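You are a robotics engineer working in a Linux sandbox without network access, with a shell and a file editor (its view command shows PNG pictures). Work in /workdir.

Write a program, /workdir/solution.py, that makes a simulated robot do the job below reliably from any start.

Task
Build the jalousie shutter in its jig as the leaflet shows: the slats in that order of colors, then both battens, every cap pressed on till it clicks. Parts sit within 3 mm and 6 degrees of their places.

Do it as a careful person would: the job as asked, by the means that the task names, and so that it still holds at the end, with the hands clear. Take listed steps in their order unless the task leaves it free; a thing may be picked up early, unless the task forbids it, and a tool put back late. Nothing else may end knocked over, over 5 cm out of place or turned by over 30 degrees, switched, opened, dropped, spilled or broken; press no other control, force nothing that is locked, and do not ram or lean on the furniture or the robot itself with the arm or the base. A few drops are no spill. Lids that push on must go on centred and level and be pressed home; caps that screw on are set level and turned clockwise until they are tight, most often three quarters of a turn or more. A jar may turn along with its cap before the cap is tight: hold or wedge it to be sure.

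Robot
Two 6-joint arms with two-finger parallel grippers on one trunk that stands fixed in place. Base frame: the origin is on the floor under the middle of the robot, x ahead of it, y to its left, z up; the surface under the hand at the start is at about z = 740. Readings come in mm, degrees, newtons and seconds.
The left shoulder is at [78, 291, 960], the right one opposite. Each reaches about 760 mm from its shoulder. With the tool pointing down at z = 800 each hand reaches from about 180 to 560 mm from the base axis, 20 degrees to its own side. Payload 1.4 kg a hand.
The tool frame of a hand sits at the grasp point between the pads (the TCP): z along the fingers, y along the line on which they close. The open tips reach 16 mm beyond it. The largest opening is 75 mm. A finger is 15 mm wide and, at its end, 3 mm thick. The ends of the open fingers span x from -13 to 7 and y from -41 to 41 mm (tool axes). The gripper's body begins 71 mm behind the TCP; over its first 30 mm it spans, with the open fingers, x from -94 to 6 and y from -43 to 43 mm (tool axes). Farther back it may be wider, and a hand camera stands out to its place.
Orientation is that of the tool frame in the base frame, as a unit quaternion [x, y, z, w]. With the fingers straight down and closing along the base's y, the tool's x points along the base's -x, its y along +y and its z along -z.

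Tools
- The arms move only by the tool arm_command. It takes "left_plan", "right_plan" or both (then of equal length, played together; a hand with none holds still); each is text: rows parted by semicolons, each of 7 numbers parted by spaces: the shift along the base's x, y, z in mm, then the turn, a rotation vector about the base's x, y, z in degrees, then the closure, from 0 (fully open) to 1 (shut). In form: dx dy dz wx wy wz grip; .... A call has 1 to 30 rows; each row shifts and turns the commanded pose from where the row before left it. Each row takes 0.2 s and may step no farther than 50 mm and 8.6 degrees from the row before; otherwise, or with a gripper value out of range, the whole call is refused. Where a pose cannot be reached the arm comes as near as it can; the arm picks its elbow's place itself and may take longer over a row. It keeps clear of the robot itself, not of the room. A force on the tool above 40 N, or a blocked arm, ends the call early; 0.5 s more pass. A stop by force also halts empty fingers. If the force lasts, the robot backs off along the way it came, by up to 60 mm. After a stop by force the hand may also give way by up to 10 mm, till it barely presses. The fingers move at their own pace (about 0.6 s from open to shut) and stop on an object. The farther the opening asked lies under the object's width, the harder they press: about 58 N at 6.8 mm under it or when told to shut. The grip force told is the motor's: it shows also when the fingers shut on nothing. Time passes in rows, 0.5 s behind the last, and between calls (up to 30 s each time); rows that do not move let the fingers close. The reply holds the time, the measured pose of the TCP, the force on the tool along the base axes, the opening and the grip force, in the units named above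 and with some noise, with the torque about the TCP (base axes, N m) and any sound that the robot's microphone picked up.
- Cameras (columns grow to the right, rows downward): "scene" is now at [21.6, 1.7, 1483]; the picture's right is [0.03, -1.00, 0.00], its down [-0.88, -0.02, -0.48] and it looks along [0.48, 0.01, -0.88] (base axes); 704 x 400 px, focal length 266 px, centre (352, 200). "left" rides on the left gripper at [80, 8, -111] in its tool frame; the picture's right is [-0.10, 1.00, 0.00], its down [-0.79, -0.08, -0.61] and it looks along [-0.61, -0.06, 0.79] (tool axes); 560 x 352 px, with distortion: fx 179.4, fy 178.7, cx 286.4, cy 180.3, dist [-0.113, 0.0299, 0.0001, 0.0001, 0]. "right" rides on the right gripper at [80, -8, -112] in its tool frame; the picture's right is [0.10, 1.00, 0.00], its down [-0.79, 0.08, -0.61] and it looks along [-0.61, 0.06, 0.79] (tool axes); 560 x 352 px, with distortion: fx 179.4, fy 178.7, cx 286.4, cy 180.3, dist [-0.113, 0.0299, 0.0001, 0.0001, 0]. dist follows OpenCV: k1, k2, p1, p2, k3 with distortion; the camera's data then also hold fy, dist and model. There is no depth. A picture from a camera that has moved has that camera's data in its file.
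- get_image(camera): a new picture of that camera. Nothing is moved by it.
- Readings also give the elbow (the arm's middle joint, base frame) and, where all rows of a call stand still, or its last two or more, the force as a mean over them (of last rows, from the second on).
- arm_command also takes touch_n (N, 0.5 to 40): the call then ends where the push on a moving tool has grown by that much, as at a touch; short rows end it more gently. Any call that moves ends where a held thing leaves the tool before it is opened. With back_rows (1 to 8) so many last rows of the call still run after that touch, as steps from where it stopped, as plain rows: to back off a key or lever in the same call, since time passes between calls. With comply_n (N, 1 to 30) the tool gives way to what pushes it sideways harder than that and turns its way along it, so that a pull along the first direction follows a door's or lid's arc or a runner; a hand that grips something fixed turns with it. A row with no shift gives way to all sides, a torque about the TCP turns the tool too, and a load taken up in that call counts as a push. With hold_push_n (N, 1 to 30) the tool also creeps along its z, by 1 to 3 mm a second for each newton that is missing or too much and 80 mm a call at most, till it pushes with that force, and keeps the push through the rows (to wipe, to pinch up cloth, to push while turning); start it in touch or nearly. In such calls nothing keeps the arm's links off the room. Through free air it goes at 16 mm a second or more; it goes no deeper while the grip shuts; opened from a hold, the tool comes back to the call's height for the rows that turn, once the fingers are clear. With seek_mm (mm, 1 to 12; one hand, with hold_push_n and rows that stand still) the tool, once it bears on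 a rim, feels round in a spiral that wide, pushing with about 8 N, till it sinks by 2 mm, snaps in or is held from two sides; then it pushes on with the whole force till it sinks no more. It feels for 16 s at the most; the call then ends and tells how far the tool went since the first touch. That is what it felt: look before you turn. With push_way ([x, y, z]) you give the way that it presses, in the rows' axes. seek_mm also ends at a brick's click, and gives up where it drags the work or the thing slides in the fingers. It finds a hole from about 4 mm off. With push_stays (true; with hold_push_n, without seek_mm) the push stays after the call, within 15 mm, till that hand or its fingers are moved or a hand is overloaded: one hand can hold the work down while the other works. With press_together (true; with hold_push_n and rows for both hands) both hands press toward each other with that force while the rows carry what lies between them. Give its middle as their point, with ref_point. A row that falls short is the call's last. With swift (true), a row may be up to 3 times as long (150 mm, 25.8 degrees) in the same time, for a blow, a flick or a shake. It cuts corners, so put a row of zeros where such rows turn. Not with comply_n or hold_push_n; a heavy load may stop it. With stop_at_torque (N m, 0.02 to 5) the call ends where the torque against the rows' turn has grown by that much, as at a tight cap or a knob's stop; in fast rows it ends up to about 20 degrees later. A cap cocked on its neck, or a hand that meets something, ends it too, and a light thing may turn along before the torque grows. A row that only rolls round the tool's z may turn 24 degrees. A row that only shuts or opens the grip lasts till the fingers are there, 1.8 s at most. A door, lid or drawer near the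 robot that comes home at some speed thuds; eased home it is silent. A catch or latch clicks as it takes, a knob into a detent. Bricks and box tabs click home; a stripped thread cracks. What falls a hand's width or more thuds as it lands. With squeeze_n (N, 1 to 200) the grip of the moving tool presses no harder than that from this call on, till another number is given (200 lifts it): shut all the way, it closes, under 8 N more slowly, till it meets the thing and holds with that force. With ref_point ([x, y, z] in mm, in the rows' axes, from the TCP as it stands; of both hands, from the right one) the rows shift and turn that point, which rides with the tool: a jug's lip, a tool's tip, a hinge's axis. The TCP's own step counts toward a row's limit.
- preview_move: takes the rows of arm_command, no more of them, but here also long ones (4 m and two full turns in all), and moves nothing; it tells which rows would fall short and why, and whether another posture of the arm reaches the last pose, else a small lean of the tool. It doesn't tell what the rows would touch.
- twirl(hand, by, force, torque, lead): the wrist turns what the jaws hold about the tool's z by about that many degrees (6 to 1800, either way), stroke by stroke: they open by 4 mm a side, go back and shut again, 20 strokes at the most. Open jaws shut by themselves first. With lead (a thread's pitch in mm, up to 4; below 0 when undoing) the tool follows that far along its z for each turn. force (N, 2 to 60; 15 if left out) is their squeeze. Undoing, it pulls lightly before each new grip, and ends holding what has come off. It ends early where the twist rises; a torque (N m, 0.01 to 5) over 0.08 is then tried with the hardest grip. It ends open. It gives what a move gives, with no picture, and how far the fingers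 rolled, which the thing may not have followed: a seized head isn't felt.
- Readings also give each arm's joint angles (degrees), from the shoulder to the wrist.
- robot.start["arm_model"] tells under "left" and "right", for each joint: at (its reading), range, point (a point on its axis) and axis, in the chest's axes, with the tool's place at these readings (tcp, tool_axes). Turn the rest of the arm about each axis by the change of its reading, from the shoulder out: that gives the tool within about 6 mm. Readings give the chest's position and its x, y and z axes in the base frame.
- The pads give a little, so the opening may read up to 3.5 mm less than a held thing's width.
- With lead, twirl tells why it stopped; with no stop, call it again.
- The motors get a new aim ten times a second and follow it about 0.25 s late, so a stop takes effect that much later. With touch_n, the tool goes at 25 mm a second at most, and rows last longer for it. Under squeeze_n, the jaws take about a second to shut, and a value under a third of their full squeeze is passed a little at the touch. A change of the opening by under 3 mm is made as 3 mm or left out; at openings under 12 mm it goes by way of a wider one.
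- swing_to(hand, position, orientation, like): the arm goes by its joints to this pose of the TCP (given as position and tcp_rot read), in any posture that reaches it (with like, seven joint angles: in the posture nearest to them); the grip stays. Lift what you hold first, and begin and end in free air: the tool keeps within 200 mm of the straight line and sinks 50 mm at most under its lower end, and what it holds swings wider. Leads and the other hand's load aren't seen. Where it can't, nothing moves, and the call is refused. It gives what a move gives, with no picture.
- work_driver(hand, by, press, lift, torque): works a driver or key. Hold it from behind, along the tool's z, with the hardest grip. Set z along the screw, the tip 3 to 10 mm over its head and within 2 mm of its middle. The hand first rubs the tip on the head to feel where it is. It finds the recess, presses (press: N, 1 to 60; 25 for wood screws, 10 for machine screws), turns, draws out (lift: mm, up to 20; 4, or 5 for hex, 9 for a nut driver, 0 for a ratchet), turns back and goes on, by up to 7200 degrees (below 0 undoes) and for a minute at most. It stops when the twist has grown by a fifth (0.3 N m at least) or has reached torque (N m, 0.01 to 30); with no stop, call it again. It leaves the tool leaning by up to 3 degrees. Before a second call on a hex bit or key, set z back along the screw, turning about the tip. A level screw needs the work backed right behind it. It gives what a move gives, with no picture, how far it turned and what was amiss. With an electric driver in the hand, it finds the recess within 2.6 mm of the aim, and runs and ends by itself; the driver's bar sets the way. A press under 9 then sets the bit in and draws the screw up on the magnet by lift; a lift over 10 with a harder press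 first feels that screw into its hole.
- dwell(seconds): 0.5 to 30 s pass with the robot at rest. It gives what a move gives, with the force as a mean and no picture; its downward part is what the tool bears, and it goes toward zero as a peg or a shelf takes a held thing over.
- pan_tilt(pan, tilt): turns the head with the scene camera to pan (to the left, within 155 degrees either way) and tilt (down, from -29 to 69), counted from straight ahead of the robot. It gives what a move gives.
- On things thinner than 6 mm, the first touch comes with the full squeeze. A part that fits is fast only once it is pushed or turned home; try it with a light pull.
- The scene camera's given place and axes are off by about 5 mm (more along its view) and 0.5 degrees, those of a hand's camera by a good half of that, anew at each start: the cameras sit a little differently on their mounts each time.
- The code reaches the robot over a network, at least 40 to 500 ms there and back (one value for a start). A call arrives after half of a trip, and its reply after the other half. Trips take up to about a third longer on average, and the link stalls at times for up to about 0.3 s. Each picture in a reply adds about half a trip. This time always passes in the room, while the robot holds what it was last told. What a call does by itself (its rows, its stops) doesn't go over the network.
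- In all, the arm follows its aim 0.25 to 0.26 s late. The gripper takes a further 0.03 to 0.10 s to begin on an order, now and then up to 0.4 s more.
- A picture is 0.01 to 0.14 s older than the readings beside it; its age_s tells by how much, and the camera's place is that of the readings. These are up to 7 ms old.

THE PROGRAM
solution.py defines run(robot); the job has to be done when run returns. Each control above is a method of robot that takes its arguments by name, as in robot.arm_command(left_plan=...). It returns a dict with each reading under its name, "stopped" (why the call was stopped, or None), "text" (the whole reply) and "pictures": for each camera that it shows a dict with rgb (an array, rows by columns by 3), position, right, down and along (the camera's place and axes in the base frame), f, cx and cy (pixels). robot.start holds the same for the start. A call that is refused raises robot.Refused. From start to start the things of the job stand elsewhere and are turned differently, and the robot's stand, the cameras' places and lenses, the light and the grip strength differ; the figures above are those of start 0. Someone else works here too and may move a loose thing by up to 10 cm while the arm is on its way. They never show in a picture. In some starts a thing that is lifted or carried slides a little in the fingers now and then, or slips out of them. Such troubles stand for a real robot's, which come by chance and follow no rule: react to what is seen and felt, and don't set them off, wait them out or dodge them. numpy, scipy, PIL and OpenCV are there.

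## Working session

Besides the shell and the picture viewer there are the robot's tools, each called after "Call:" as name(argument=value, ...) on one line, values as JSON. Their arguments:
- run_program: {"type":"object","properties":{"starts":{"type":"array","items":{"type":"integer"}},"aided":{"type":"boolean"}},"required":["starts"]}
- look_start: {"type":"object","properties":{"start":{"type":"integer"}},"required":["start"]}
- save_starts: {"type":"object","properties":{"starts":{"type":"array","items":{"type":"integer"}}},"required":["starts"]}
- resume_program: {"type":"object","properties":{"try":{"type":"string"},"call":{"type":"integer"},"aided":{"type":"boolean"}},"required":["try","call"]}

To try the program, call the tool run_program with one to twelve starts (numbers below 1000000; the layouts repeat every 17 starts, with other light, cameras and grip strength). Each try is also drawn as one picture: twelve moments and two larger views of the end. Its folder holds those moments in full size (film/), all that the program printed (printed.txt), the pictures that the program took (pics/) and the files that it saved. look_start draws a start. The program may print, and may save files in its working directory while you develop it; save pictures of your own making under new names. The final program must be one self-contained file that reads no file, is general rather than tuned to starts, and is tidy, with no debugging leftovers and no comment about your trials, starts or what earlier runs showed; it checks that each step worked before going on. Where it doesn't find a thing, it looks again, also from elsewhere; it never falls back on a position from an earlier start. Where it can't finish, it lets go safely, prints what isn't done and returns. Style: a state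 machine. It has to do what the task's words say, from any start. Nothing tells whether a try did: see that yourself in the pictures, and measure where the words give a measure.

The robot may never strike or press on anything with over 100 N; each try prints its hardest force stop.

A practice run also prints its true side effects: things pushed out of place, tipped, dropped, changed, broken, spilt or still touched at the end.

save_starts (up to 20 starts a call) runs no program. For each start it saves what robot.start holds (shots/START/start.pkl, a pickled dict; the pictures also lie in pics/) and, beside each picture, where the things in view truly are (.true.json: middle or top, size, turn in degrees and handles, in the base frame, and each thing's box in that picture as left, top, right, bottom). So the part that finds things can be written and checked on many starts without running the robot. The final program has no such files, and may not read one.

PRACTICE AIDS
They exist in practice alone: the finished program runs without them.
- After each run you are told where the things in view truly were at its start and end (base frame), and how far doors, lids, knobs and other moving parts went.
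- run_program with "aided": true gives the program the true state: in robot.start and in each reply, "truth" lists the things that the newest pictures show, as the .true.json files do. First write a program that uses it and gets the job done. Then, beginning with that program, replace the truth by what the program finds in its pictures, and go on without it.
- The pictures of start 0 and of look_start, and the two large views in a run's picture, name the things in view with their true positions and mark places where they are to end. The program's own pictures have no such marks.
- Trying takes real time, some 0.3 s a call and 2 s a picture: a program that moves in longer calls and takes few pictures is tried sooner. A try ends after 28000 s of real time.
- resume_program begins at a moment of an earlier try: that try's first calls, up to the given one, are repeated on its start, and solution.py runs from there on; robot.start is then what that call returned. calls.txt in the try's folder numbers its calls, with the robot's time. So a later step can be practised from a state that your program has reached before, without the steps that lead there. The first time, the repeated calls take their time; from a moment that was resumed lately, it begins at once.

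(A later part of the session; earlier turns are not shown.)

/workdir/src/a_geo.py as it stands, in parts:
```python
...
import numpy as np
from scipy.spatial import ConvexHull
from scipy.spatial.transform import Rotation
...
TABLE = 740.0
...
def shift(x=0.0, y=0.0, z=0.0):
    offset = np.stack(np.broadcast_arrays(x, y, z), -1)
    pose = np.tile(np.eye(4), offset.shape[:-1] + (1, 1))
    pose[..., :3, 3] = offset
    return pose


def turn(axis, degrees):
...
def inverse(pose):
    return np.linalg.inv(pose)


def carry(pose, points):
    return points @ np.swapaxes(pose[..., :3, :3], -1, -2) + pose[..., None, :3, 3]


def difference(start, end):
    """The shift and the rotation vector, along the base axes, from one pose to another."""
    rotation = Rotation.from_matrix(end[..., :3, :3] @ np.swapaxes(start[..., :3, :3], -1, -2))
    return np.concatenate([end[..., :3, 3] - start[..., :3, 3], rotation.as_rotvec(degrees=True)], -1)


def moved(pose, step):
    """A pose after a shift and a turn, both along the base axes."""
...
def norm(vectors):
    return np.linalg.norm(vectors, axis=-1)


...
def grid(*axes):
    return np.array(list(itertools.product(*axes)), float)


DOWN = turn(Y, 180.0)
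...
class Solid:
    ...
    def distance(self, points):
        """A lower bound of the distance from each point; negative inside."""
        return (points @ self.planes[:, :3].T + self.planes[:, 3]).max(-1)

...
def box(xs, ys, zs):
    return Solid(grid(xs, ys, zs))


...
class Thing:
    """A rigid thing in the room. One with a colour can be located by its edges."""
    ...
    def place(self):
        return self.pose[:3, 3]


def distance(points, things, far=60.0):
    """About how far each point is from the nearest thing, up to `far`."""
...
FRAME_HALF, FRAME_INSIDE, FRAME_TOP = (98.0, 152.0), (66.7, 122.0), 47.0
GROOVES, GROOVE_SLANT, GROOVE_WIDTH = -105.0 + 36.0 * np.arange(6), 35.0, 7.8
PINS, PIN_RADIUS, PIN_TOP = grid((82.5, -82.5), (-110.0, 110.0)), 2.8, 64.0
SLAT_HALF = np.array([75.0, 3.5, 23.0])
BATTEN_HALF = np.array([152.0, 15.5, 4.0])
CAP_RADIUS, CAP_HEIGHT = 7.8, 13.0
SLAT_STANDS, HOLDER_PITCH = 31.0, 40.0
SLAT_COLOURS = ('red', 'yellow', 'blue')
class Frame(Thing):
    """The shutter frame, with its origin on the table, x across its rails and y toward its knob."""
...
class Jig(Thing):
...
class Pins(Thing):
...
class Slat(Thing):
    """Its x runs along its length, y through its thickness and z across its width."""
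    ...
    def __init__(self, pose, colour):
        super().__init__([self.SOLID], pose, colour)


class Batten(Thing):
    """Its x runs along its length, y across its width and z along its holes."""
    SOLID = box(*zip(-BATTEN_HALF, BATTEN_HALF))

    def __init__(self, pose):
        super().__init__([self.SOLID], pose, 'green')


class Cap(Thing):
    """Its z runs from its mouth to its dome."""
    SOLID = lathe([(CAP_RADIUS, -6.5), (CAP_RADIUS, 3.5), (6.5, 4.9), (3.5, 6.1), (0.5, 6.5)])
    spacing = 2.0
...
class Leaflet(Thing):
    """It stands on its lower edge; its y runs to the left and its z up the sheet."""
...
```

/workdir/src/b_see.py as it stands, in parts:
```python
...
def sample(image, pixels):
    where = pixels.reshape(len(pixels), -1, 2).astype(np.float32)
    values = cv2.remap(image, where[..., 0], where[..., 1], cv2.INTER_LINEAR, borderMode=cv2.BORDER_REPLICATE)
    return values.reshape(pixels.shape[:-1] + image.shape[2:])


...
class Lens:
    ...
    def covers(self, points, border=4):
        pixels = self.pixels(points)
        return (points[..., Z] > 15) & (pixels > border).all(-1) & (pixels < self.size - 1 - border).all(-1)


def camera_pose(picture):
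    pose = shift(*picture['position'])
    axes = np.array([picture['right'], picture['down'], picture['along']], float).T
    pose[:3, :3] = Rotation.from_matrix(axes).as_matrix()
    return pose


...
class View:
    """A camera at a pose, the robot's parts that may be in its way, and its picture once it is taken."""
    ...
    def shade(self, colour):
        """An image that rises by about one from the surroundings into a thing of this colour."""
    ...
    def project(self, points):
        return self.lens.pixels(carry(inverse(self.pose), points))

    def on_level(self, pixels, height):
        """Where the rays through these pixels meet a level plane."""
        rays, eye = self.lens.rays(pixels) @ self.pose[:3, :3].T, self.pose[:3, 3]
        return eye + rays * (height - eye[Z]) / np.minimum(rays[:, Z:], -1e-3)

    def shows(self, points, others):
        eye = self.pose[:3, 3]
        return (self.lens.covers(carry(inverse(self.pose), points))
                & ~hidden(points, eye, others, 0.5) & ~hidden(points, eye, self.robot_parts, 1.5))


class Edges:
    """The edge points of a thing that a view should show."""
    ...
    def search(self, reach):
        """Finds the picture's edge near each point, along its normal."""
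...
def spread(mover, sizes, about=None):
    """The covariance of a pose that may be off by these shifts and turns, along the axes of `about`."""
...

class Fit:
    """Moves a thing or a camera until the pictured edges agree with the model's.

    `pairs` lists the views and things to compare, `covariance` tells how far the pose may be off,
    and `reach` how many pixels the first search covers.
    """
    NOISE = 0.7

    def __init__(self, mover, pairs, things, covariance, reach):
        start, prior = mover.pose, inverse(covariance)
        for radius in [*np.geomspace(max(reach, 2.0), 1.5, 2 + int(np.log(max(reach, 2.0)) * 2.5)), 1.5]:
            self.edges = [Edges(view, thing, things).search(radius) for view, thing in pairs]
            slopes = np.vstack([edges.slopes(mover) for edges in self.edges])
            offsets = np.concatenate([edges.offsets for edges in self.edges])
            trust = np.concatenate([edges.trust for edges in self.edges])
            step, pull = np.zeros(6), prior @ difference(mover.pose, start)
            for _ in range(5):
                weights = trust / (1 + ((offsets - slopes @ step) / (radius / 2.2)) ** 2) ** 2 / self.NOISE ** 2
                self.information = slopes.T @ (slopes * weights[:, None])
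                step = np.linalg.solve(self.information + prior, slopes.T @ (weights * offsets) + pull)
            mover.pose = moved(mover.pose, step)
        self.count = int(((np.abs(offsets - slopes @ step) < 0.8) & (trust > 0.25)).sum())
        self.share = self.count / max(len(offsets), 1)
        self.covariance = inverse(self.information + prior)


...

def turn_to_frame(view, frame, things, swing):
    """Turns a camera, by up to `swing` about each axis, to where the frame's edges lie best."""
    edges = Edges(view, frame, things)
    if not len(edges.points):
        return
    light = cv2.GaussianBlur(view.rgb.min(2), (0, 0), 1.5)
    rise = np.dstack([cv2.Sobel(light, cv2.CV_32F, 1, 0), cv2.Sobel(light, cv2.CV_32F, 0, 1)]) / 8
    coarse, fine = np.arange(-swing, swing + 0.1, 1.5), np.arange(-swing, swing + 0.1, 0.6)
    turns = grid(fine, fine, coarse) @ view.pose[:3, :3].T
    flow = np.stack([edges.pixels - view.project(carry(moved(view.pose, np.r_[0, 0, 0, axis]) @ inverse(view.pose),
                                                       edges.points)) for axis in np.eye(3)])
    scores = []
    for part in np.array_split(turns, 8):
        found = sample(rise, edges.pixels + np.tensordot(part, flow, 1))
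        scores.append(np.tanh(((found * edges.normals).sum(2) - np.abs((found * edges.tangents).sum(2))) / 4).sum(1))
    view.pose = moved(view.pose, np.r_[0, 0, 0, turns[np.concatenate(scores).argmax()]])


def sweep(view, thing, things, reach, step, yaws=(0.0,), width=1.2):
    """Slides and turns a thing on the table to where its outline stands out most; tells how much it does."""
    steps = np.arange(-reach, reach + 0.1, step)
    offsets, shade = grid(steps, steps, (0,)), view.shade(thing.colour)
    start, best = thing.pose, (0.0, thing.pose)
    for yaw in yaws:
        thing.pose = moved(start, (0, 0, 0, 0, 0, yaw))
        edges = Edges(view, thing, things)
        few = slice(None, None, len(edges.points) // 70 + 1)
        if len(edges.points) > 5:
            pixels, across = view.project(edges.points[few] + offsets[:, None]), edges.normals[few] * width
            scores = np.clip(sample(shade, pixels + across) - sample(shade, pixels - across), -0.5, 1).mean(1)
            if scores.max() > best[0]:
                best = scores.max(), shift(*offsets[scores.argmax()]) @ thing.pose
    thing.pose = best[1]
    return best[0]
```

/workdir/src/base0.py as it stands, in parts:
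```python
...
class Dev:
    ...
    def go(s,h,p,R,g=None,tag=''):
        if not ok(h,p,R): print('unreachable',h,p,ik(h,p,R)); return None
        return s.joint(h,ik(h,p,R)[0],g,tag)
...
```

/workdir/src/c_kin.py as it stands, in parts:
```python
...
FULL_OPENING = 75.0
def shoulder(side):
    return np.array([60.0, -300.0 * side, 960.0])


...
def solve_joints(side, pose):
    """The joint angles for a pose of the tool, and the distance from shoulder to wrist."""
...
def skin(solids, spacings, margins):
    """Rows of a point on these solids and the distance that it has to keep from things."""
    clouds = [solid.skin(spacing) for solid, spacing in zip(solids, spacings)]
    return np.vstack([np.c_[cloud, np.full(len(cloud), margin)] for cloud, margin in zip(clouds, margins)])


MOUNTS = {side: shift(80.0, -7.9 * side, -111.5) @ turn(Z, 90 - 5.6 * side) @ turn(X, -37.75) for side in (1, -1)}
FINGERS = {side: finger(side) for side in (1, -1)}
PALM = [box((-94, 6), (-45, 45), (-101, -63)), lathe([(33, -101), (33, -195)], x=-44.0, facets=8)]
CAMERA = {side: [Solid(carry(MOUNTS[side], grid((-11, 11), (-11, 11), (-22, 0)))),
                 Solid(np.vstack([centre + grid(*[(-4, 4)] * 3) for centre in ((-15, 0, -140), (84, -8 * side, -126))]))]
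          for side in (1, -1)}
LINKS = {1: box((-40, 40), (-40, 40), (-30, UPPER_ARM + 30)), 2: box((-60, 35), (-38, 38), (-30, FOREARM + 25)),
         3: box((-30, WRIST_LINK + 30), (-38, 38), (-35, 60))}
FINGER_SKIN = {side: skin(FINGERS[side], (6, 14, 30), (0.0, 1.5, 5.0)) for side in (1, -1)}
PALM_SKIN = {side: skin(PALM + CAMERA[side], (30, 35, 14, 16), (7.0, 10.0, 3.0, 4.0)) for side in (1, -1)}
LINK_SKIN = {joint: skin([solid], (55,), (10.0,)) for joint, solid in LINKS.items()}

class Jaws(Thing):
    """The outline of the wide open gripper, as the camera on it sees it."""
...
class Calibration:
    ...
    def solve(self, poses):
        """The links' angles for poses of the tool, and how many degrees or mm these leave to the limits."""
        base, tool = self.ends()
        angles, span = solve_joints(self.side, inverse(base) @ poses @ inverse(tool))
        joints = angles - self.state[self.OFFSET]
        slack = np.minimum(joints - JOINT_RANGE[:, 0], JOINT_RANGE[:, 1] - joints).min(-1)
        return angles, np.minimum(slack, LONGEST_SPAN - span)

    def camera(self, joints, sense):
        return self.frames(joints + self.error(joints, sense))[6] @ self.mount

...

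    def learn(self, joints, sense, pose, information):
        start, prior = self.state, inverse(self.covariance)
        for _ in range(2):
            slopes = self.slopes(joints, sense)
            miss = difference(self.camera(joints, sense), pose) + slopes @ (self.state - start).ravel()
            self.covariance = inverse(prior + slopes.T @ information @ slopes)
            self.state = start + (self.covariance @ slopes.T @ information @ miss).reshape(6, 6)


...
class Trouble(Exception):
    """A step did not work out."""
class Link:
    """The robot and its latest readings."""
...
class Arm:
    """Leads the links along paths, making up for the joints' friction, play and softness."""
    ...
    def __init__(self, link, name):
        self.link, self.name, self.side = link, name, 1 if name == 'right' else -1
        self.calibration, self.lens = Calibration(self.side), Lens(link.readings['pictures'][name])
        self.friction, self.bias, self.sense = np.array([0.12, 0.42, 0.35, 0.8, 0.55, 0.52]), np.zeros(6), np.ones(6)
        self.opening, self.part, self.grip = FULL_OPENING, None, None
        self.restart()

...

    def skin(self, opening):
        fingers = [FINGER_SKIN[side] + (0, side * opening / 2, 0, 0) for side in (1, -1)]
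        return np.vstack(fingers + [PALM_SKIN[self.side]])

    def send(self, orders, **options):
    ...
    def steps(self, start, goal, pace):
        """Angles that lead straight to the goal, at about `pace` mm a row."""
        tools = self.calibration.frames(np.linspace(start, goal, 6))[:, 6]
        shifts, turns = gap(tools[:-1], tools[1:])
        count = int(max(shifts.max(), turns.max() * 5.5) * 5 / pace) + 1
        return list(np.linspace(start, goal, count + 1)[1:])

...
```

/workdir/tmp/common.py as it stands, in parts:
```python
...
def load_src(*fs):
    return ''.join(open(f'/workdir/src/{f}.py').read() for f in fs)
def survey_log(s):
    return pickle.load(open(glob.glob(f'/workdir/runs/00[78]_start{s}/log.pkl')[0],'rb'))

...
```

```bash
cd /workdir && python3 - <<'EOF'
s=open('src/b_see.py').read()
a=s.index('class Fit:'); b=s.index('def turn_to_frame')
s=s[:a]+'''def blur(mover, pairs, things, covariance):
    """By how many pixels the edges may be off."""
    slopes = np.vstack([Edges(view, thing, things).slopes(mover) for view, thing in pairs])
    return np.sqrt(np.percentile(((slopes @ covariance) * slopes).sum(1), 80)) if len(slopes) else 0.0


class Fit:
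    """Moves a thing or a camera until the pictured edges agree with the model's.

    `pairs` lists the views and things to compare, and `covariance` tells how far the pose may be off.
    """
    NOISE = 0.7

    def __init__(self, mover, pairs, things, covariance):
        start, prior = mover.pose, inverse(covariance)
        reach = np.clip(blur(mover, pairs, things, covariance) * 1.5, 2, 8)
        for radius in [*np.geomspace(reach, 1.5, 2 + int(np.log(reach) * 2.5)), 1.5]:
            self.edges = [Edges(view, thing, things).search(radius) for view, thing in pairs]
            slopes = np.vstack([edges.slopes(mover) for edges in self.edges])
            offsets = np.concatenate([edges.offsets for edges in self.edges])
            trust = np.concatenate([edges.trust for edges in self.edges])
            step, pull = np.zeros(6), prior @ difference(mover.pose, start)
            for _ in range(5):
                weights = trust / (1 + ((offsets - slopes @ step) / (radius / 2.2)) ** 2) ** 2 / self.NOISE ** 2
                self.information = slopes.T @ (slopes * weights[:, None])
                step = np.linalg.solve(self.information + prior, slopes.T @ (weights * offsets) + pull)
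            mover.pose = moved(mover.pose, step)
        misses = offsets - slopes @ step
        self.pose, self.pull = mover.pose, slopes.T @ (weights * misses)
        self.count = int(((np.abs(misses) < 0.8) & (trust > 0.25)).sum())
        self.share = self.count / max(len(misses), 1)
        self.covariance = inverse(self.information + prior)


def best_fit(mover, pairs, things, covariance, enough, tries):
    """Fits from the given pose and, until `enough` of the edges agree, from other likely ones."""
    start, best, chance = mover.pose, None, np.random.default_rng(0)
    for attempt in range(tries):
        mover.pose = moved(start, chance.multivariate_normal(np.zeros(6), covariance) * (attempt > 0))
        fit = Fit(mover, pairs, things, covariance)
        if best is None or fit.count * fit.share > best.count * best.share:
            best = fit
        if best.share >= enough:
            break
    mover.pose = best.pose
    return best


'''+s[b:]
open('src/b_see.py','w').write(s)

s=open('src/c_kin.py').read()
s=s.replace('''    def learn(self, joints, sense, pose, information):
        start, prior = self.state, inverse(self.covariance)
        for _ in range(2):
            slopes = self.slopes(joints, sense)
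            miss = difference(self.camera(joints, sense), pose) + slopes @ (self.state - start).ravel()
            self.covariance = inverse(prior + slopes.T @ information @ slopes)
            self.state = start + (self.covariance @ slopes.T @ information @ miss).reshape(6, 6)
''','''    def doubt(self, joints, sense):
        slopes = self.slopes(joints, sense)
        return slopes @ self.covariance @ slopes.T

    def learn(self, joints, sense, fit):
        start, prior = self.state, inverse(self.covariance)
        for _ in range(2):
            slopes = self.slopes(joints, sense)
            miss = difference(self.camera(joints, sense), fit.pose) + slopes @ (self.state - start).ravel()
            self.covariance = inverse(prior + slopes.T @ fit.information @ slopes)
            self.state = start + (self.covariance @ slopes.T @ (fit.information @ miss + fit.pull)).reshape(6, 6)

    def find_mount(self, lens, pictures):
        """Finds where the camera sits on the hand; in the brightest of several pictures only the gripper is dark."""
        view = View(lens, MOUNTS[self.side], [], np.max(pictures, 0))
        fit = best_fit(view, [(view, Jaws(self.side))], [], spread(view, (3, 3, 3, 0.3, 0.3, 0.3)), 0.93, 20)
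        if fit.share < 0.7:
            raise Trouble('the fingers are not seen clearly')
        self.mount = view.pose
''')
s=s.replace('''FINGER_SKIN = {side: skin(FINGERS[side], (6, 14, 30), (0.0, 1.5, 5.0)) for side in (1, -1)}
PALM_SKIN = {side: skin(PALM + CAMERA[side], (30, 35, 14, 16), (7.0, 10.0, 3.0, 4.0)) for side in (1, -1)}
''','''FINGER_SKIN = np.vstack([skin(FINGERS[side], (7, 16, 35), (0.0, 1.5, 5.0)) for side in (1, -1)])
FINGER_SIDE = np.sign(FINGER_SKIN[:, Y] + np.where(np.arange(len(FINGER_SKIN)) < len(FINGER_SKIN) / 2, 0.1, -0.1))
PALM_SKIN = {side: skin(PALM + CAMERA[side], (35, 40, 14, 20), (7.0, 10.0, 3.0, 4.0)) for side in (1, -1)}
''')
s=s.replace('''FINGER_SKIN = np.vstack([skin(FINGERS[side], (7, 16, 35), (0.0, 1.5, 5.0)) for side in (1, -1)])
FINGER_SIDE = np.sign(FINGER_SKIN[:, Y] + np.where(np.arange(len(FINGER_SKIN)) < len(FINGER_SKIN) / 2, 0.1, -0.1))
''','''FINGER_SKIN = skin(FINGERS[1], (7, 16, 35), (0.0, 1.5, 5.0))
''')
s=s.replace('''    def skin(self, opening):
        fingers = [FINGER_SKIN[side] + (0, side * opening / 2, 0, 0) for side in (1, -1)]
        return np.vstack(fingers + [PALM_SKIN[self.side]])
''','''    def skin(self, tools, openings):
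        """Points on the hand at each of these poses and openings, and the distance that each has to keep."""
        jaw = FINGER_SKIN[:, :3] + np.multiply.outer(openings, (0, 0.5, 0))[..., None, :]
        palm = PALM_SKIN[self.side]
        points = [carry(tools, jaw), carry(tools, jaw * (1, -1, 1)), carry(tools, palm[:, :3])]
        return np.concatenate(points, -2), np.r_[FINGER_SKIN[:, 3], FINGER_SKIN[:, 3], palm[:, 3]]
''')
s+='''
    def snap(self):
        """Takes a picture; its camera's data tell where the motors have come to rest."""
        picture = self.link.picture(self.name)
        self.joints = solve_joints(self.side, camera_pose(picture) @ inverse(MOUNTS[self.side]))[0]
        return picture['rgb']
'''
open('src/c_kin.py','w').write(s)
EOF
cat > src/d_survey.py <<'EOF'


# ---------------------------------------------------------------- finding things

BENCH = np.array([[-380.0, -595.0], [450.0, 595.0]])
STRIPE = 10.7


def on_table(thing, shifts, yaw):
    """The covariance of a thing that rests on the table."""
    return spread(thing, (shifts, shifts, 0.3, 0.1, 0.1, yaw))


def find_frame(view):
    frame = Frame(shift(560.0, 50.0, TABLE))
    sweep(view, frame, [], 260, 6.5, np.arange(-30, 31, 5))
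    sweep(view, frame, [], 8, 2, np.arange(-4, 5))
    if Fit(frame, [(view, frame)], [], spread(frame, (3, 3, 1e-3, 1e-3, 1e-3, 1))).share < 0.5:
        raise Trouble('the frame is not in sight')
    return frame


def coverage(view, slat, things):
    """How much of a standing slat's upper part shows its colour."""
    points = carry(slat.pose, grid(np.linspace(-68, 68, 12), (0,), (15, 21)))
    points = points[view.shows(points, things)]
    return np.minimum(sample(view.shade(slat.colour), view.project(points)), 1).mean() if len(points) > 6 else 0.0


class Bench:
    """All that stands on the table."""

    def __init__(self, view):
        self.frame = find_frame(view)
        self.pins, self.jig = Pins(self.frame.pose), Jig(self.frame.pose)
        self.next_bench = Thing([box((-100, 700), (BENCH[0, Y] - 700, BENCH[0, Y] - 150), (0, 170))], self.frame.pose)
        self.holders, self.loose, self.fitted, self.mirages = [], [], [], []
        self.leaflet = Leaflet(self.frame.pose @ shift(220.0, 0.0, Leaflet.RAISED) @ turn(Y, Leaflet.LEAN))
        self.steady(view)
        sweep(view, self.leaflet, [self.frame], 130, 5, np.arange(-30, 31, 3), 2.0)
        sweep(view, self.leaflet, [self.frame], 8, 2, np.arange(-3, 4), 2.0)
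        fit = Fit(self.leaflet, [(view, self.leaflet)], [self.frame], spread(self.leaflet, (5, 5, 2, 0.5, 1, 2)))
        if fit.share < 0.4:
            raise Trouble('the leaflet is not in sight')

    def fixtures(self):
        return [self.frame, self.pins, self.jig, self.leaflet, self.next_bench] + self.fitted

    def things(self, without=None):
        return [thing for thing in self.fixtures() + self.holders + self.loose if thing is not without]

    def steady(self, view):
        """Corrects the pose of the head's camera by what it sees of the frame."""
        best_fit(view, [(view, self.frame)], self.fitted, spread(view, (4, 4, 7, 0.4, 0.4, 0.4)), 0.8, 6)

    def take_stock(self, view):
        """Finds the parts that are loose on the table."""
        slats = self.find_slats(view)
        self.holders = [Holder(slat.pose) for slat in slats if slat.stands()]
        self.loose = slats + self.find_battens(view)
        self.loose += self.find_caps(view)

    def blobs(self, view, colour, height, things):
        """Yields the places, at a height over the table, that each patch of a colour covers."""
        _, labels = cv2.connectedComponents((view.shade(colour) > 0.5).astype(np.uint8))
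        rows, columns = np.nonzero(labels)
        places = view.on_level(np.c_[columns, rows], TABLE + height)
        labels = labels[rows, columns] * view.shows(places, things)
        for label in np.unique(labels[labels > 0]):
            middle = carry(inverse(self.frame.pose), places[labels == label]).mean(0)[:2]
            if (BENCH[0] < middle).all() and (middle < BENCH[1]).all():
                yield places[labels == label]

    def long_blobs(self, view, colour, height):
        """Yields a pose, with its x along the patch, for each patch that is as long as a part."""
        for places in self.blobs(view, colour, height, self.fixtures()):
            if len(places) > 25:
                middle = places.mean(0)
                way = np.linalg.svd(places - middle, full_matrices=False)[2][0]
                ends = np.percentile((places - middle) @ way, (1, 99))
                if ends[1] - ends[0] > 90:
                    yield shift(*middle + way * ends.mean()) @ turn(Z, np.degrees(np.arctan2(way[Y], way[X])))

    def find_battens(self, view):
        found, things = [], self.fixtures()
        for pose in self.long_blobs(view, 'green', BATTEN_HALF[Z]):
            batten = Batten(pose)
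            sweep(view, batten, things, 21, 3, np.arange(-6, 7, 2))
            if sweep(view, batten, things, 4, 1, np.arange(-1.5, 2, 0.5)) > 0.55:
                found.append(batten)
        return found

    def find_slats(self, view):
        """The slats that stand in their holder, and any that lie flat."""
        candidates, found, things = [], [], self.fixtures()
        for colour in SLAT_COLOURS:
            for pose in self.long_blobs(view, colour, SLAT_STANDS):
                candidates.append(Slat(pose, colour))
            for pose in self.long_blobs(view, colour, SLAT_HALF[Y]):
                candidates.append(Slat(pose @ turn(X, 90.0), colour))
        for slat in candidates:
            sweep(view, slat, things, 40, 4, np.arange(-24, 25, 4))
        scores = np.array([sweep(view, slat, things, 4, 1, np.arange(-3, 4)) for slat in candidates])
        for index in np.argsort(-scores)[:(scores > 0.45).sum()]:
            slat = candidates[index]
            if all(norm(slat.place() - other.place()) > 45 for other in found):
                found += [slat] + (self.neighbours(view, slat) if slat.stands() else [])
        return found

    def neighbours(self, view, first):
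        """The slats in the other slots of the holder."""
        found, things = [], self.fixtures()
        for slot in range(1 - len(GROOVES), len(GROOVES)):
            pose = first.pose @ shift(y=slot * HOLDER_PITCH)
            slat = max((Slat(pose, colour) for colour in SLAT_COLOURS), key=lambda slat: coverage(view, slat, things))
            if slot and coverage(view, slat, things) > 0.6:
                found.append(slat)
        return found

    def find_caps(self, view):
        """The caps on the table, the clearest first."""
        found, things = [], self.things()
        for places in self.blobs(view, 'brass', CAP_HEIGHT / 2, things):
            if len(places) >= 3 and np.ptp(places, axis=0).max() < 45:
                cap = Cap(shift(*places.mean(0)))
                score = sweep(view, cap, things, 6, 1.5, width=1.5)
                if score > 0.55 and distance(cap.place(), things) > CAP_RADIUS - 2:
                    found.append((score, cap))
        return [cap for _, cap in sorted(found, key=lambda candidate: -candidate[0])
                if all(norm(cap.place() - place) > 12 for place in self.mirages)]

    def read_order(self, view):
        """How much the leaflet's view from above speaks for each colour in each groove, counted from the right."""
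        spots = carry(self.leaflet.pose, grid((0,), np.arange(-208.0, -98.0), np.arange(54.0, 72.0, 2)))
        if not view.shows(spots, [self.frame]).all():
            return np.zeros((len(GROOVES), len(SLAT_COLOURS)))
        profile = sample(view.rgb, view.project(spots).reshape(110, -1, 2)).mean(1)
        first = np.convolve(profile.min(1), np.ones(round(len(GROOVES) * STRIPE)), 'valid').argmin()
        red, green, blue = profile[np.round(first + STRIPE * (np.arange(len(GROOVES)) + 0.5)).astype(int)].T
        return np.c_[red - 1.3 * green + 0.3 * blue, 0.7 * (green - blue), 1.2 * (blue - red) + 15]
EOF
python3 - <<'EOF'
s=open('/workdir/src/a_geo.py').read()
s=s.replace('''        super().__init__([self.SOLID], pose, colour)

''','''        super().__init__([self.SOLID], pose, colour)

    def stands(self):
        return abs(self.pose[Z, Z]) > 0.9


class Holder(Thing):
    """The piece of the holder that a slat stands in."""
    SOLIDS = [box((-45, 45), (-HOLDER_PITCH / 2, HOLDER_PITCH / 2), (-SLAT_STANDS, 22 - SLAT_STANDS))]

    def __init__(self, slat_pose):
        super().__init__(self.SOLIDS, slat_pose)

''')
open('/workdir/src/a_geo.py','w').write(s)
EOF
cat > src/e_plan.py <<'EOF'


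# ---------------------------------------------------------------- grips and berths

PAD, TIP = np.array([2.0, 0.0, 12.0]), np.array([[-3.0, 0.0, 16.0], [6.0, 0.0, 16.0]])
UPRIGHT = np.array([0.0, 0.0, -1.0])
GAPE, LET_GO = 14.0, 7.0


class Grips:
    """Poses of the tool in a part's axes, the widths that they close on, and how awkward they are."""

    def __init__(self, poses, widths, costs):
        self.poses = np.reshape(poses, (-1, 4, 4))
        self.widths, self.costs = (np.broadcast_to(values, len(self.poses)) for values in (widths, costs))

    def __getitem__(self, which):
        return Grips(self.poses[which], self.widths[which], self.costs[which])

    def __add__(self, other):
        return Grips(np.r_[self.poses, other.poses], np.r_[self.widths, other.widths], np.r_[self.costs, other.costs])

    def __len__(self):
        return len(self.poses)

    def plus(self, costs):
        """Those grips that are still possible with these further costs."""
        return Grips(self.poses, self.widths, self.costs + costs)[np.isfinite(costs)]

    def shortlist(self, count, chance):
        return self[np.argsort(self.costs + chance.exponential(0.6, len(self)))[:count]]

    def under(self, symmetries):
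        count = len(symmetries)
        return Grips(symmetries @ self.poses[:, None], self.widths.repeat(count), self.costs.repeat(count))


def pinch(offset, lean, floor):
    """Grips from above that close along y at x = offset, lean toward x, and reach down to z = floor."""
    leaning = turn(Y, -lean) @ DOWN
    lowest = carry(leaning, TIP - PAD)[..., Z].min(-1)
    return shift(offset, 0.0, floor - lowest) @ leaning @ shift(*-PAD)


def slat_grips():
    """By the faces, or by the long edges when it lies flat."""
    offset, lean = grid(np.arange(-48, 49, 12), np.arange(-20, 56, 5)).T
    costs = (offset / 45) ** 2 + ((lean - 20) / 40) ** 2
    return (Grips(pinch(offset, lean, SLAT_HALF[Z] - 15), 2 * SLAT_HALF[Y], costs)
            + Grips(turn(X, -90.0) @ pinch(offset, lean, 1 - SLAT_HALF[Y]), 2 * SLAT_HALF[Z], costs + 1)[::3])


def batten_grips():
    """Across the width, or rolled so that the pads bear on two opposite edges."""
    offset, lean, roll = grid(np.arange(-90, 91, 18), np.arange(-24, 65, 8), (0, -15, 15, -22, 22, -29, 29)).T
    cos, sin = np.cos(np.radians(roll)), np.abs(np.sin(np.radians(roll)))
    bite = np.where(roll == 0, BATTEN_HALF[Z] - 1, np.abs(BATTEN_HALF[Y] * sin - BATTEN_HALF[Z] * cos) + 5)
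    costs = (offset / 80) ** 2 + ((lean - 15) / 45) ** 2 + (roll / 18) ** 2
    widths = 2 * (BATTEN_HALF[Y] * cos + BATTEN_HALF[Z] * sin)
    return Grips(turn(X, roll) @ pinch(offset, lean, -bite), widths, costs)


def cap_grips():
    lean = np.arange(0.0, 58.0, 2.5)
    return Grips(pinch(0.0, lean, 3 - CAP_HEIGHT / 2), 2 * CAP_RADIUS, ((lean - 15) / 30) ** 2)


HALF_TURNS = np.array([np.eye(4)] + [turn(axis, 180.0) for axis in (Z, X, Y)])
GRIPS = {Slat: slat_grips(), Batten: batten_grips(), Cap: cap_grips()}
SYMMETRIES = {Slat: HALF_TURNS, Batten: HALF_TURNS, Cap: turn(Z, np.arange(0.0, 360.0, 7.5))}


class Berth:
    """Where a part belongs. It goes in along its z and meets the frame `entry` mm before it is home;
    `releases` lists how far from home it may be let go."""

    def __init__(self, name, kind, colour, home, entry, releases):
        self.name, self.kind, self.colour, self.home = name, kind, colour, home
        self.entry, self.releases, self.way = entry, releases, -home[:3, Z]

    def short_of(self, pose, length):
        return shift(*-length * self.way) @ pose


def berths(frame, order):
    """The leaflet's steps: the slats from the right, the far and the near batten, and the caps."""
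    result = [Berth(f'slat {number + 1}', Slat, colour, frame.pose @ shift(0.0, y + 14.8, 25.9) @ turn(X, GROOVE_SLANT),
                    52.0, (4, 8, 12, 17, 23)) for number, (y, colour) in enumerate(zip(GROOVES, order))]
    result += [Berth(f'the {name} batten', Batten, 'green', frame.pose @ shift(x, 0.0, FRAME_TOP + BATTEN_HALF[Z])
                     @ turn(Z, 90.0), PIN_TOP - FRAME_TOP, (2, 5, 8, 11))
               for name, x in (('far', PINS[0, X]), ('near', PINS[-1, X]))]
    height = FRAME_TOP + 2 * BATTEN_HALF[Z]
    return result + [Berth(f'cap {number + 1}', Cap, 'brass', frame.pose @ shift(x, y, height + CAP_HEIGHT / 2),
                           PIN_TOP - height, (0,)) for number, (x, y) in enumerate(PINS)]


# ---------------------------------------------------------------- planning

PARKED = np.array([-45.0, 5.0, 100.0, 60.0, 90.0, 0.0])
STAND_OFF, CLEAR_OF_TRUNK = 40.0, 160.0
SWAP_COST, RELAY_COST = 2.0, 3.0


def strain(slack, least):
    """The cost of working near the limits of an arm."""
    return np.where(slack > least, 18 / (np.maximum(slack, 0) + 2), np.inf)


class Planner:
    """Chooses grips, hand-overs, viewpoints and routes that the arms can reach and that touch nothing."""

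    def __init__(self, arms, bench):
        self.arms, self.bench, self.chance = arms, bench, np.random.default_rng(1)

    def other(self, arm):
        return self.arms[arm is self.arms[0]]

    def uniform(self, low, high, count):
        return self.chance.uniform(low, high, (count,) + np.shape(low))

    def room(self, arm, tools, openings, things):
        """How much room the hand has to spare at each pose. The fingertips may go right down to the table."""
        points, margins = arm.skin(tools, openings)
        height = points[..., Z] - TABLE
        height = np.where((margins == 0) & (height > 0.3), np.inf, height - 0.3)
        return (np.minimum(distance(points, things, 40.0), height) - margins).min(-1)

    def whole_room(self, arm, angles, opening, things):
        """The same for the whole arm with what it carries."""
        frames = arm.calibration.frames(angles)
        points, margins = arm.skin(frames[:, 6], opening)
        if arm.part:
            load = carry(frames[:, 6] @ inverse(arm.grip), PART_SKIN[type(arm.part)])
            points, margins = np.concatenate([points, load], 1), np.r_[margins, np.zeros(load.shape[1])]
        trunk = points[..., X].min(-1) - CLEAR_OF_TRUNK
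        points = np.concatenate([points] + [carry(frames[:, joint], LINK_SKIN[joint][:, :3]) for joint in LINKS], 1)
        margins = np.concatenate([margins] + [LINK_SKIN[joint][:, 3] for joint in LINKS])
        return np.minimum(trunk, (np.minimum(distance(points, things), points[..., Z] - TABLE) - margins).min(-1))

    def obstacles(self, arm):
        other = self.other(arm)
        return self.bench.things() + other.body() + ([other.part] if other.part else [])

    def rate(self, arm, tools, openings, way, stretch, things):
        """The cost of working at each of these poses of the tool, coming along a way."""
        stations = shift(*np.outer(-way, (0, 0.4 * stretch, stretch)))[:, None] @ tools.reshape(-1, 4, 4)
        costs = strain(arm.calibration.solve(stations)[1].min(0), 2.5)
        openings = np.broadcast_to(openings, tools.shape[:-2]).ravel()
        for which in np.array_split(np.flatnonzero(np.isfinite(costs)), np.isfinite(costs).sum() // 300 + 1):
            room = self.room(arm, stations[:, which], openings[which], things).min(0)
            costs[which] += np.where(room > 0, 4 / (np.maximum(room, 0) + 2), np.inf)
        return costs.reshape(tools.shape[:-2])

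    def grips(self, arm, kind):
        """The grips in which the palm and the camera stay off the part."""
        grips, palm = GRIPS[kind], PALM_SKIN[arm.side]
        return grips[(kind.SOLID.distance(carry(grips.poses, palm[:, :3])) - palm[:, 3]).min(-1) > 4]

    def picking(self, arm, part, grips):
        """The cost of picking a part up, for each grip and symmetry."""
        tools = part.pose @ SYMMETRIES[type(part)] @ grips.poses[:, None]
        return self.rate(arm, tools, grips.widths[:, None] + GAPE, UPRIGHT, STAND_OFF, self.bench.things(part))

    def placing(self, arm, berth, grips):
        """The cost of putting a part in its berth, for each grip, symmetry and point of release."""
        tools = berth.home @ SYMMETRIES[berth.kind] @ grips.poses[:, None]
        return np.stack([self.rate(arm, berth.short_of(tools, release), grips.widths[:, None] + LET_GO, berth.way,
                                   berth.entry + 25 - release, self.bench.things()) + 0.07 * release
                         for release in berth.releases], -1)

    def meetings(self, kind):
        """Poses in free air in which a part might change hands."""
        poses = shift(*self.uniform((320, -120, 900), (480, 120, 1020), 3000).T)
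        poses[:, :3, :3] = Rotation.from_quat(self.chance.normal(size=(3000, 4))).as_matrix()
        return poses[carry(poses, kind.SOLID.corners)[..., Z].min(-1) > TABLE + 125]

    def swapping(self, giver, gives, takes, meetings):
        """Yields, for each grip of the giver, the cost of handing over to each of the taker's at each meeting."""
        taker = self.other(giver)
        giving, taking = (strain(arm.calibration.solve(meetings @ grips.poses[:, None])[1], 10)
                          for arm, grips in ((giver, gives), (taker, takes)))
        points, margins = taker.skin(takes.poses, takes.widths + GAPE)
        for pose, width, cost in zip(gives.poses, gives.widths, giving):
            room = (distance(points, giver.hand(pose, width + GAPE)) - margins).min(-1)
            yield np.where(room > 10, SWAP_COST + 15 / np.maximum(room, 1) + takes.costs, np.inf)[:, None] + cost + taking

    def takes(self, taker, berth, swaps):
        """The best grips for the hand that takes a part over, with what the rest of the way costs."""
        grips = self.grips(taker, berth.kind)
        grips = grips.shortlist(120, self.chance) if swaps else grips
        return self.onward(taker, berth, grips, swaps).shortlist(24, self.chance).under(SYMMETRIES[berth.kind])

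    def relays(self, berth):
        """Free spots before the frame from which a cap can go straight to its berth, and what that costs."""
        spots = self.bench.frame.pose @ shift(*grid((-270, -220, -170), np.arange(-180, 181, 60), (CAP_HEIGHT / 2,)).T)
        spots = spots[distance(spots[:, :3, 3], self.bench.things()) > 45]
        costs = np.full(len(spots), np.inf)
        for arm in self.arms:
            grips = self.onward(arm, berth, self.grips(arm, Cap), 0).shortlist(4, self.chance)
            for index, spot in enumerate(spots):
                picking = self.picking(arm, Cap(spot), grips).min(1) + grips.costs
                costs[index] = picking.min(initial=costs[index])
        return [(Berth('the table', Cap, 'brass', spots[index], 0.0, (0,)), costs[index] + RELAY_COST)
                for index in np.argsort(costs) if np.isfinite(costs[index])]

    def onward(self, arm, berth, grips, swaps):
        """Adds to these grips the cost of bringing a part to its berth, changing grips at most so often."""
        if not len(grips):
            return grips
        direct = grips.plus(self.placing(arm, berth, grips).min((1, 2)))
        if not swaps:
            return direct
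        few = grips.shortlist(30, self.chance)
        if berth.kind is Cap:
            costs = [self.placing(arm, spot, few).min((1, 2)) + cost for spot, cost in self.relays(berth)[:8]]
            return direct + few.plus(np.min(costs + [np.full(len(few), np.inf)], 0))
        takes = self.takes(self.other(arm), berth, swaps - 1)
        costs = [each.min(initial=np.inf) for each in self.swapping(arm, few, takes, self.meetings(berth.kind))]
        return direct + few.plus(np.array(costs))

    def first_grip(self, part, berth, arms):
        """The cost, the arm and the grip with which to pick a part up; None if it cannot be done."""
        options = []
        for swaps in (1, 2):
            for arm in arms:
                grips = self.grips(arm, berth.kind)
                grips = self.onward(arm, berth, grips.plus(self.picking(arm, part, grips).min(1)), swaps)
                if len(grips):
                    options.append((grips.costs.min(), arm, grips[grips.costs.argmin()]))
            if options:
                return min(options, key=lambda option: option[0])
        return None

    def hand_over(self, giver, berth, swaps):
        """The cost, the taker's grip and the part's pose for the best hand-over; None if there is none."""
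        taker, meetings = self.other(giver), self.meetings(berth.kind)
        takes = self.takes(taker, berth, swaps - 1)
        costs = next(self.swapping(giver, giver.grips(), takes, meetings))
        costs += 0.004 * norm(giver.calibration.solve(meetings @ giver.grip)[0] - giver.aim)
        for take, meeting in zip(*np.unravel_index(np.argsort(costs, None)[:200], costs.shape)):
            if np.isfinite(costs[take, meeting]) and self.can_meet(giver, takes[take], meetings[meeting]):
                return costs[take, meeting], takes[take], meetings[meeting]
        return None

    def can_meet(self, giver, take, pose):
        """Tells whether each hand can come and go while the other holds the part at this pose."""
        taker, backs = self.other(giver), shift(z=-np.linspace(0, STAND_OFF + 15, 4))
        (giving, slack), (taking, more) = (arm.calibration.solve(pose @ grip @ backs)
                                           for arm, grip in ((giver, giver.grip), (taker, take.poses[0])))
        things, gape = self.bench.things(), max(take.widths[0], giver.width) + GAPE
        return (min(slack.min(), more.min()) > 5
                and self.whole_room(giver, giving, gape, things + taker.body(taking[0], gape)).min() > 8
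                and self.whole_room(taker, taking, gape, things + giver.body(giving[0], gape)).min() > 8)

    def viewpoints(self, arm, spot, distances, room, things, count):
        """Angles at which the arm has room and its camera sees a spot beyond the fingertips."""
        toward = spot - shoulder(arm.side)
        heading, tilt, lean, aside, ahead, far = self.uniform((-110, -40, 0, -25, 3, distances[0]),
                                                              (110, 40, 80, 25, 24, distances[1]), 5000).T
        seen = shift(*arm.calibration.mount[:3, 3]) @ turn(X, aside) @ turn(Y, -ahead) @ shift(z=far)
        tools = (shift(*spot) @ turn(Z, heading + np.degrees(np.arctan2(toward[Y], toward[X]))) @ turn(X, tilt)
                 @ turn(Y, -lean) @ DOWN @ shift(*-seen[:, :3, 3].T))
        angles, slack = arm.calibration.solve(tools)
        angles = angles[slack > 8][:8 * count]
        return angles[self.whole_room(arm, angles, FULL_OPENING, things) > room][:count]

    def insight(self, arm, angles, opening, part, others):
        """What a picture from these angles would tell about a part's pose relative to the frame."""
        body, things = arm.body(angles, opening), self.bench.things(part) + [part]
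        view = View(arm.lens, body[2].pose @ arm.calibration.mount, body[:3] + others)
        frame, edges = Edges(view, self.bench.frame, things).slopes(view), Edges(view, part, things)
        both = np.c_[edges.slopes(part), edges.slopes(view)]
        information = both.T @ both
        information[6:, 6:] += frame.T @ frame + inverse(spread(view, (1.5, 1.5, 1.5, 0.25, 0.25, 0.25)))
        return information[:6, :6] - information[:6, 6:] @ np.linalg.solve(information[6:, 6:], information[6:, :6])

    def watching(self, worker, part, stations):
        """Angles from which the idle arm best sees a part in the other's hand, clear of that hand's stations."""
        watcher = self.other(worker)
        hand = worker.body()
        things = self.bench.things() + [part] + [thing for angles in stations for thing in worker.body(angles)]
        known = self.insight(worker, worker.aim, worker.width, part, []) + inverse(spread(part, (2,) * 6))
        candidates = self.viewpoints(watcher, part.place(), (150, 330), 22, things, 60)
        if self.whole_room(watcher, watcher.aim[None], FULL_OPENING, things)[0] > 22:
            candidates = np.vstack([candidates, watcher.aim])
        sizes = np.r_[1, 1, 1, [np.radians(max(norm(part.SOLID.extent), 25))] * 3] ** 2
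        costs = [np.sqrt(np.diag(inverse(known + self.insight(watcher, angles, FULL_OPENING, part, hand))) @ sizes)
                 * (1 + 0.001 * norm(angles - watcher.aim)) for angles in candidates]
        return candidates[np.argsort(costs)]

    def route(self, arm, goal):
        """Waypoints by which the arm gets to these angles without touching anything; None if there are none."""
        things, opening = self.obstacles(arm), max(arm.opening, arm.width)
        ends = np.array([arm.aim, goal])
        lifts = shift(*self.uniform((-90, -60, 30), (10, 60, 170), 20).T)
        lifted = arm.calibration.solve(lifts[:, None] @ arm.calibration.frames(ends)[:, 6])[0].reshape(-1, 6)
        between = ends[0] + self.uniform((0,), (1,), 50) * (goal - ends[0]) + self.chance.normal(0, 22, (50, 6))
        nodes = np.vstack([ends, PARKED, lifted, between])
        angles, slack = arm.calibration.solve(arm.calibration.frames(nodes)[:, 6])
        rooms = self.whole_room(arm, nodes, opening, things)
        usable = (np.arange(len(nodes)) < 2) | ((slack > 5) & (rooms > 25) & (norm(angles - nodes) < 1))
        if rooms[1] < 0:
            return None
        nodes, rooms = nodes[usable], rooms[usable]
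        lengths = norm((nodes[:, None] - nodes) * (1, 1, 0.8, 0.5, 0.4, 0.3)) + 3
        proven = np.zeros(lengths.shape, bool)
        for _ in range(150):
            total, before = dijkstra(lengths, indices=1, return_predecessors=True)
            if not np.isfinite(total[0]):
                return None
            path = [0]
            while path[-1] != 1:
                path.append(before[path[-1]])
            for a, b in zip(path, path[1:]):
                if not proven[a, b]:
                    room = self.whole_room(arm, np.array(arm.steps(nodes[a], nodes[b], 12)), opening, things).min()
                    if room < min(15, min(rooms[a], rooms[b]) - 1, max(0.7 * min(rooms[a], rooms[b]), 0)):
                        lengths[a, b] = lengths[b, a] = np.inf
                        break
                    proven[a, b] = proven[b, a] = True
            else:
                return nodes[path[1:]]
        return None
EOF
python3 - <<'EOF'
s=open('/workdir/src/a_geo.py').read()
s=s.replace("from scipy.spatial import ConvexHull","from scipy.sparse.csgraph import dijkstra\nfrom scipy.spatial import ConvexHull")
open('/workdir/src/a_geo.py','w').write(s)
s=open('/workdir/src/e_plan.py').read()
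s=s.replace("SYMMETRIES = {","PART_SKIN = {kind: kind.SOLID.skin(14) for kind in GRIPS}\nSYMMETRIES = {")
s=s.replace("giver.grips()","Grips(giver.grip, giver.width, 0.0)")
open('/workdir/src/e_plan.py','w').write(s)
s=open('/workdir/src/c_kin.py').read()
s=s.replace("self.opening, self.part, self.grip = FULL_OPENING, None, None","self.opening, self.part, self.grip, self.width = FULL_OPENING, None, None, 0.0")
open('/workdir/src/c_kin.py','w').write(s)
EOF
cat > tmp/t13.py <<'EOF'
from common import *
exec(load_src('a_geo','b_see','c_kin','d_survey','e_plan'))
class R: pass
def setup(s):
    L=survey_log(s); l=[l for l in L if l['name']=='get_image']; p=l[0]['r']['pictures']['scene']; v=View(Lens(p),camera_pose(p),[],p['rgb'])
    rob=R(); rob.start=dict(l[0]['state'],pictures={x['kw']['camera']:x['r']['pictures'][x['kw']['camera']] for x in l})
    link=Link(rob); arms=[Arm(link,'left'),Arm(link,'right')]
    b=Bench(v); b.take_stock(v)
    order=[SLAT_COLOURS[k] for k in b.read_order(v).argmax(1)]
    # move the world onto the true frame position
    d=shift(*np.r_[np.round((b.frame.place()[:2]-(545,30))/50)*50+(545,30)-b.frame.place()[:2],0])
    for t in b.things(): t.pose=d@t.pose
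    return b,arms,Planner(arms,b),order
def desc(g):
    P=g.poses[0]; pad=carry(P,PAD[None])[0]
    return 'pad %s z %s w %.0f'%(pad.round(),P[:3,2].round(2),g.widths[0])
if __name__=='__main__':
  print(len(FINGER_SKIN),len(PALM_SKIN[1]),[len(x) for x in LINK_SKIN.values()],{k.__name__:len(v) for k,v in GRIPS.items()})
  for s in map(int,sys.argv[1:]):
    b,arms,pl,order=setup(s); print('==',s,b.frame.place(),''.join(c[0] for c in order),''.join(type(p).__name__[0] for p in b.loose))
    for berth in berths(b.frame,order):
        t0=time.time(); opts=[]
        for part in [p for p in b.loose if p.colour==berth.colour][:4]:
            o=pl.first_grip(part,berth,arms); opts.append((o[0] if o else np.inf,o,part))
        c,o,part=min(opts,key=lambda x:x[0])
        if o is None: print('  ',berth.name,'IMPOSSIBLE',part.place()); part.pose=berth.home; b.loose.remove(part); b.fitted.append(part); continue
        arm,g=o[1:]; b.loose.remove(part); arm.part,arm.grip,arm.width=part,g.poses[0],g.widths[0]; txt=f'{arm.name} {desc(g)}'
        for hop in range(3):
            pc=pl.placing(arm,berth,Grips(arm.grip,arm.width,0.))[0]
            h=None if berth.kind is Cap else (pl.hand_over(arm,berth,1) or (None if np.isfinite(pc.min()) else pl.hand_over(arm,berth,2)))
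            if h is None or pc.min()<h[0]+1: txt+=' | place %.1f rel %s'%(pc.min(),berth.releases[pc.min(0).argmin()]); break
            arm.part=None; arm=pl.other(arm); arm.part,arm.grip,arm.width=part,h[1].poses[0],h[1].widths[0]; txt+=f' -> ({h[0]:.1f}) {arm.name} {desc(h[1])}'
        arm.part=None; part.pose=berth.home; b.fitted.append(part)
        print('  ',berth.name,np.array([x[0] for x in opts]).round(1),txt,'%.1fs'%(time.time()-t0),flush=True)
EOF
cd tmp && timeout 550 python3 t13.py 0 9
```

```text
95 90 [58, 58, 34] {'Slat': 192, 'Batten': 924, 'Cap': 24}Traceback (most recent call last):
  File "/workdir/tmp/t13.py", line 20, in <module>
    b,arms,pl,order=setup(s); print('==',s,b.frame.place(),''.join(c[0] for c in order),''.join(type(p).__name__[0] for p in b.loose))
                    ~~~~~^^^
  File "/workdir/tmp/t13.py", line 7, in setup
    link=Link(rob); arms=[Arm(link,'left'),Arm(link,'right')]
                          ~~~^^^^^^^^^^^^^
  File "<string>", line 726, in __init__
  File "<string>", line 739, in restart
  File "<string>", line 545, in solve_joints
UnboundLocalError: cannot access local variable 'shoulder' where it is not associated with a value
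```

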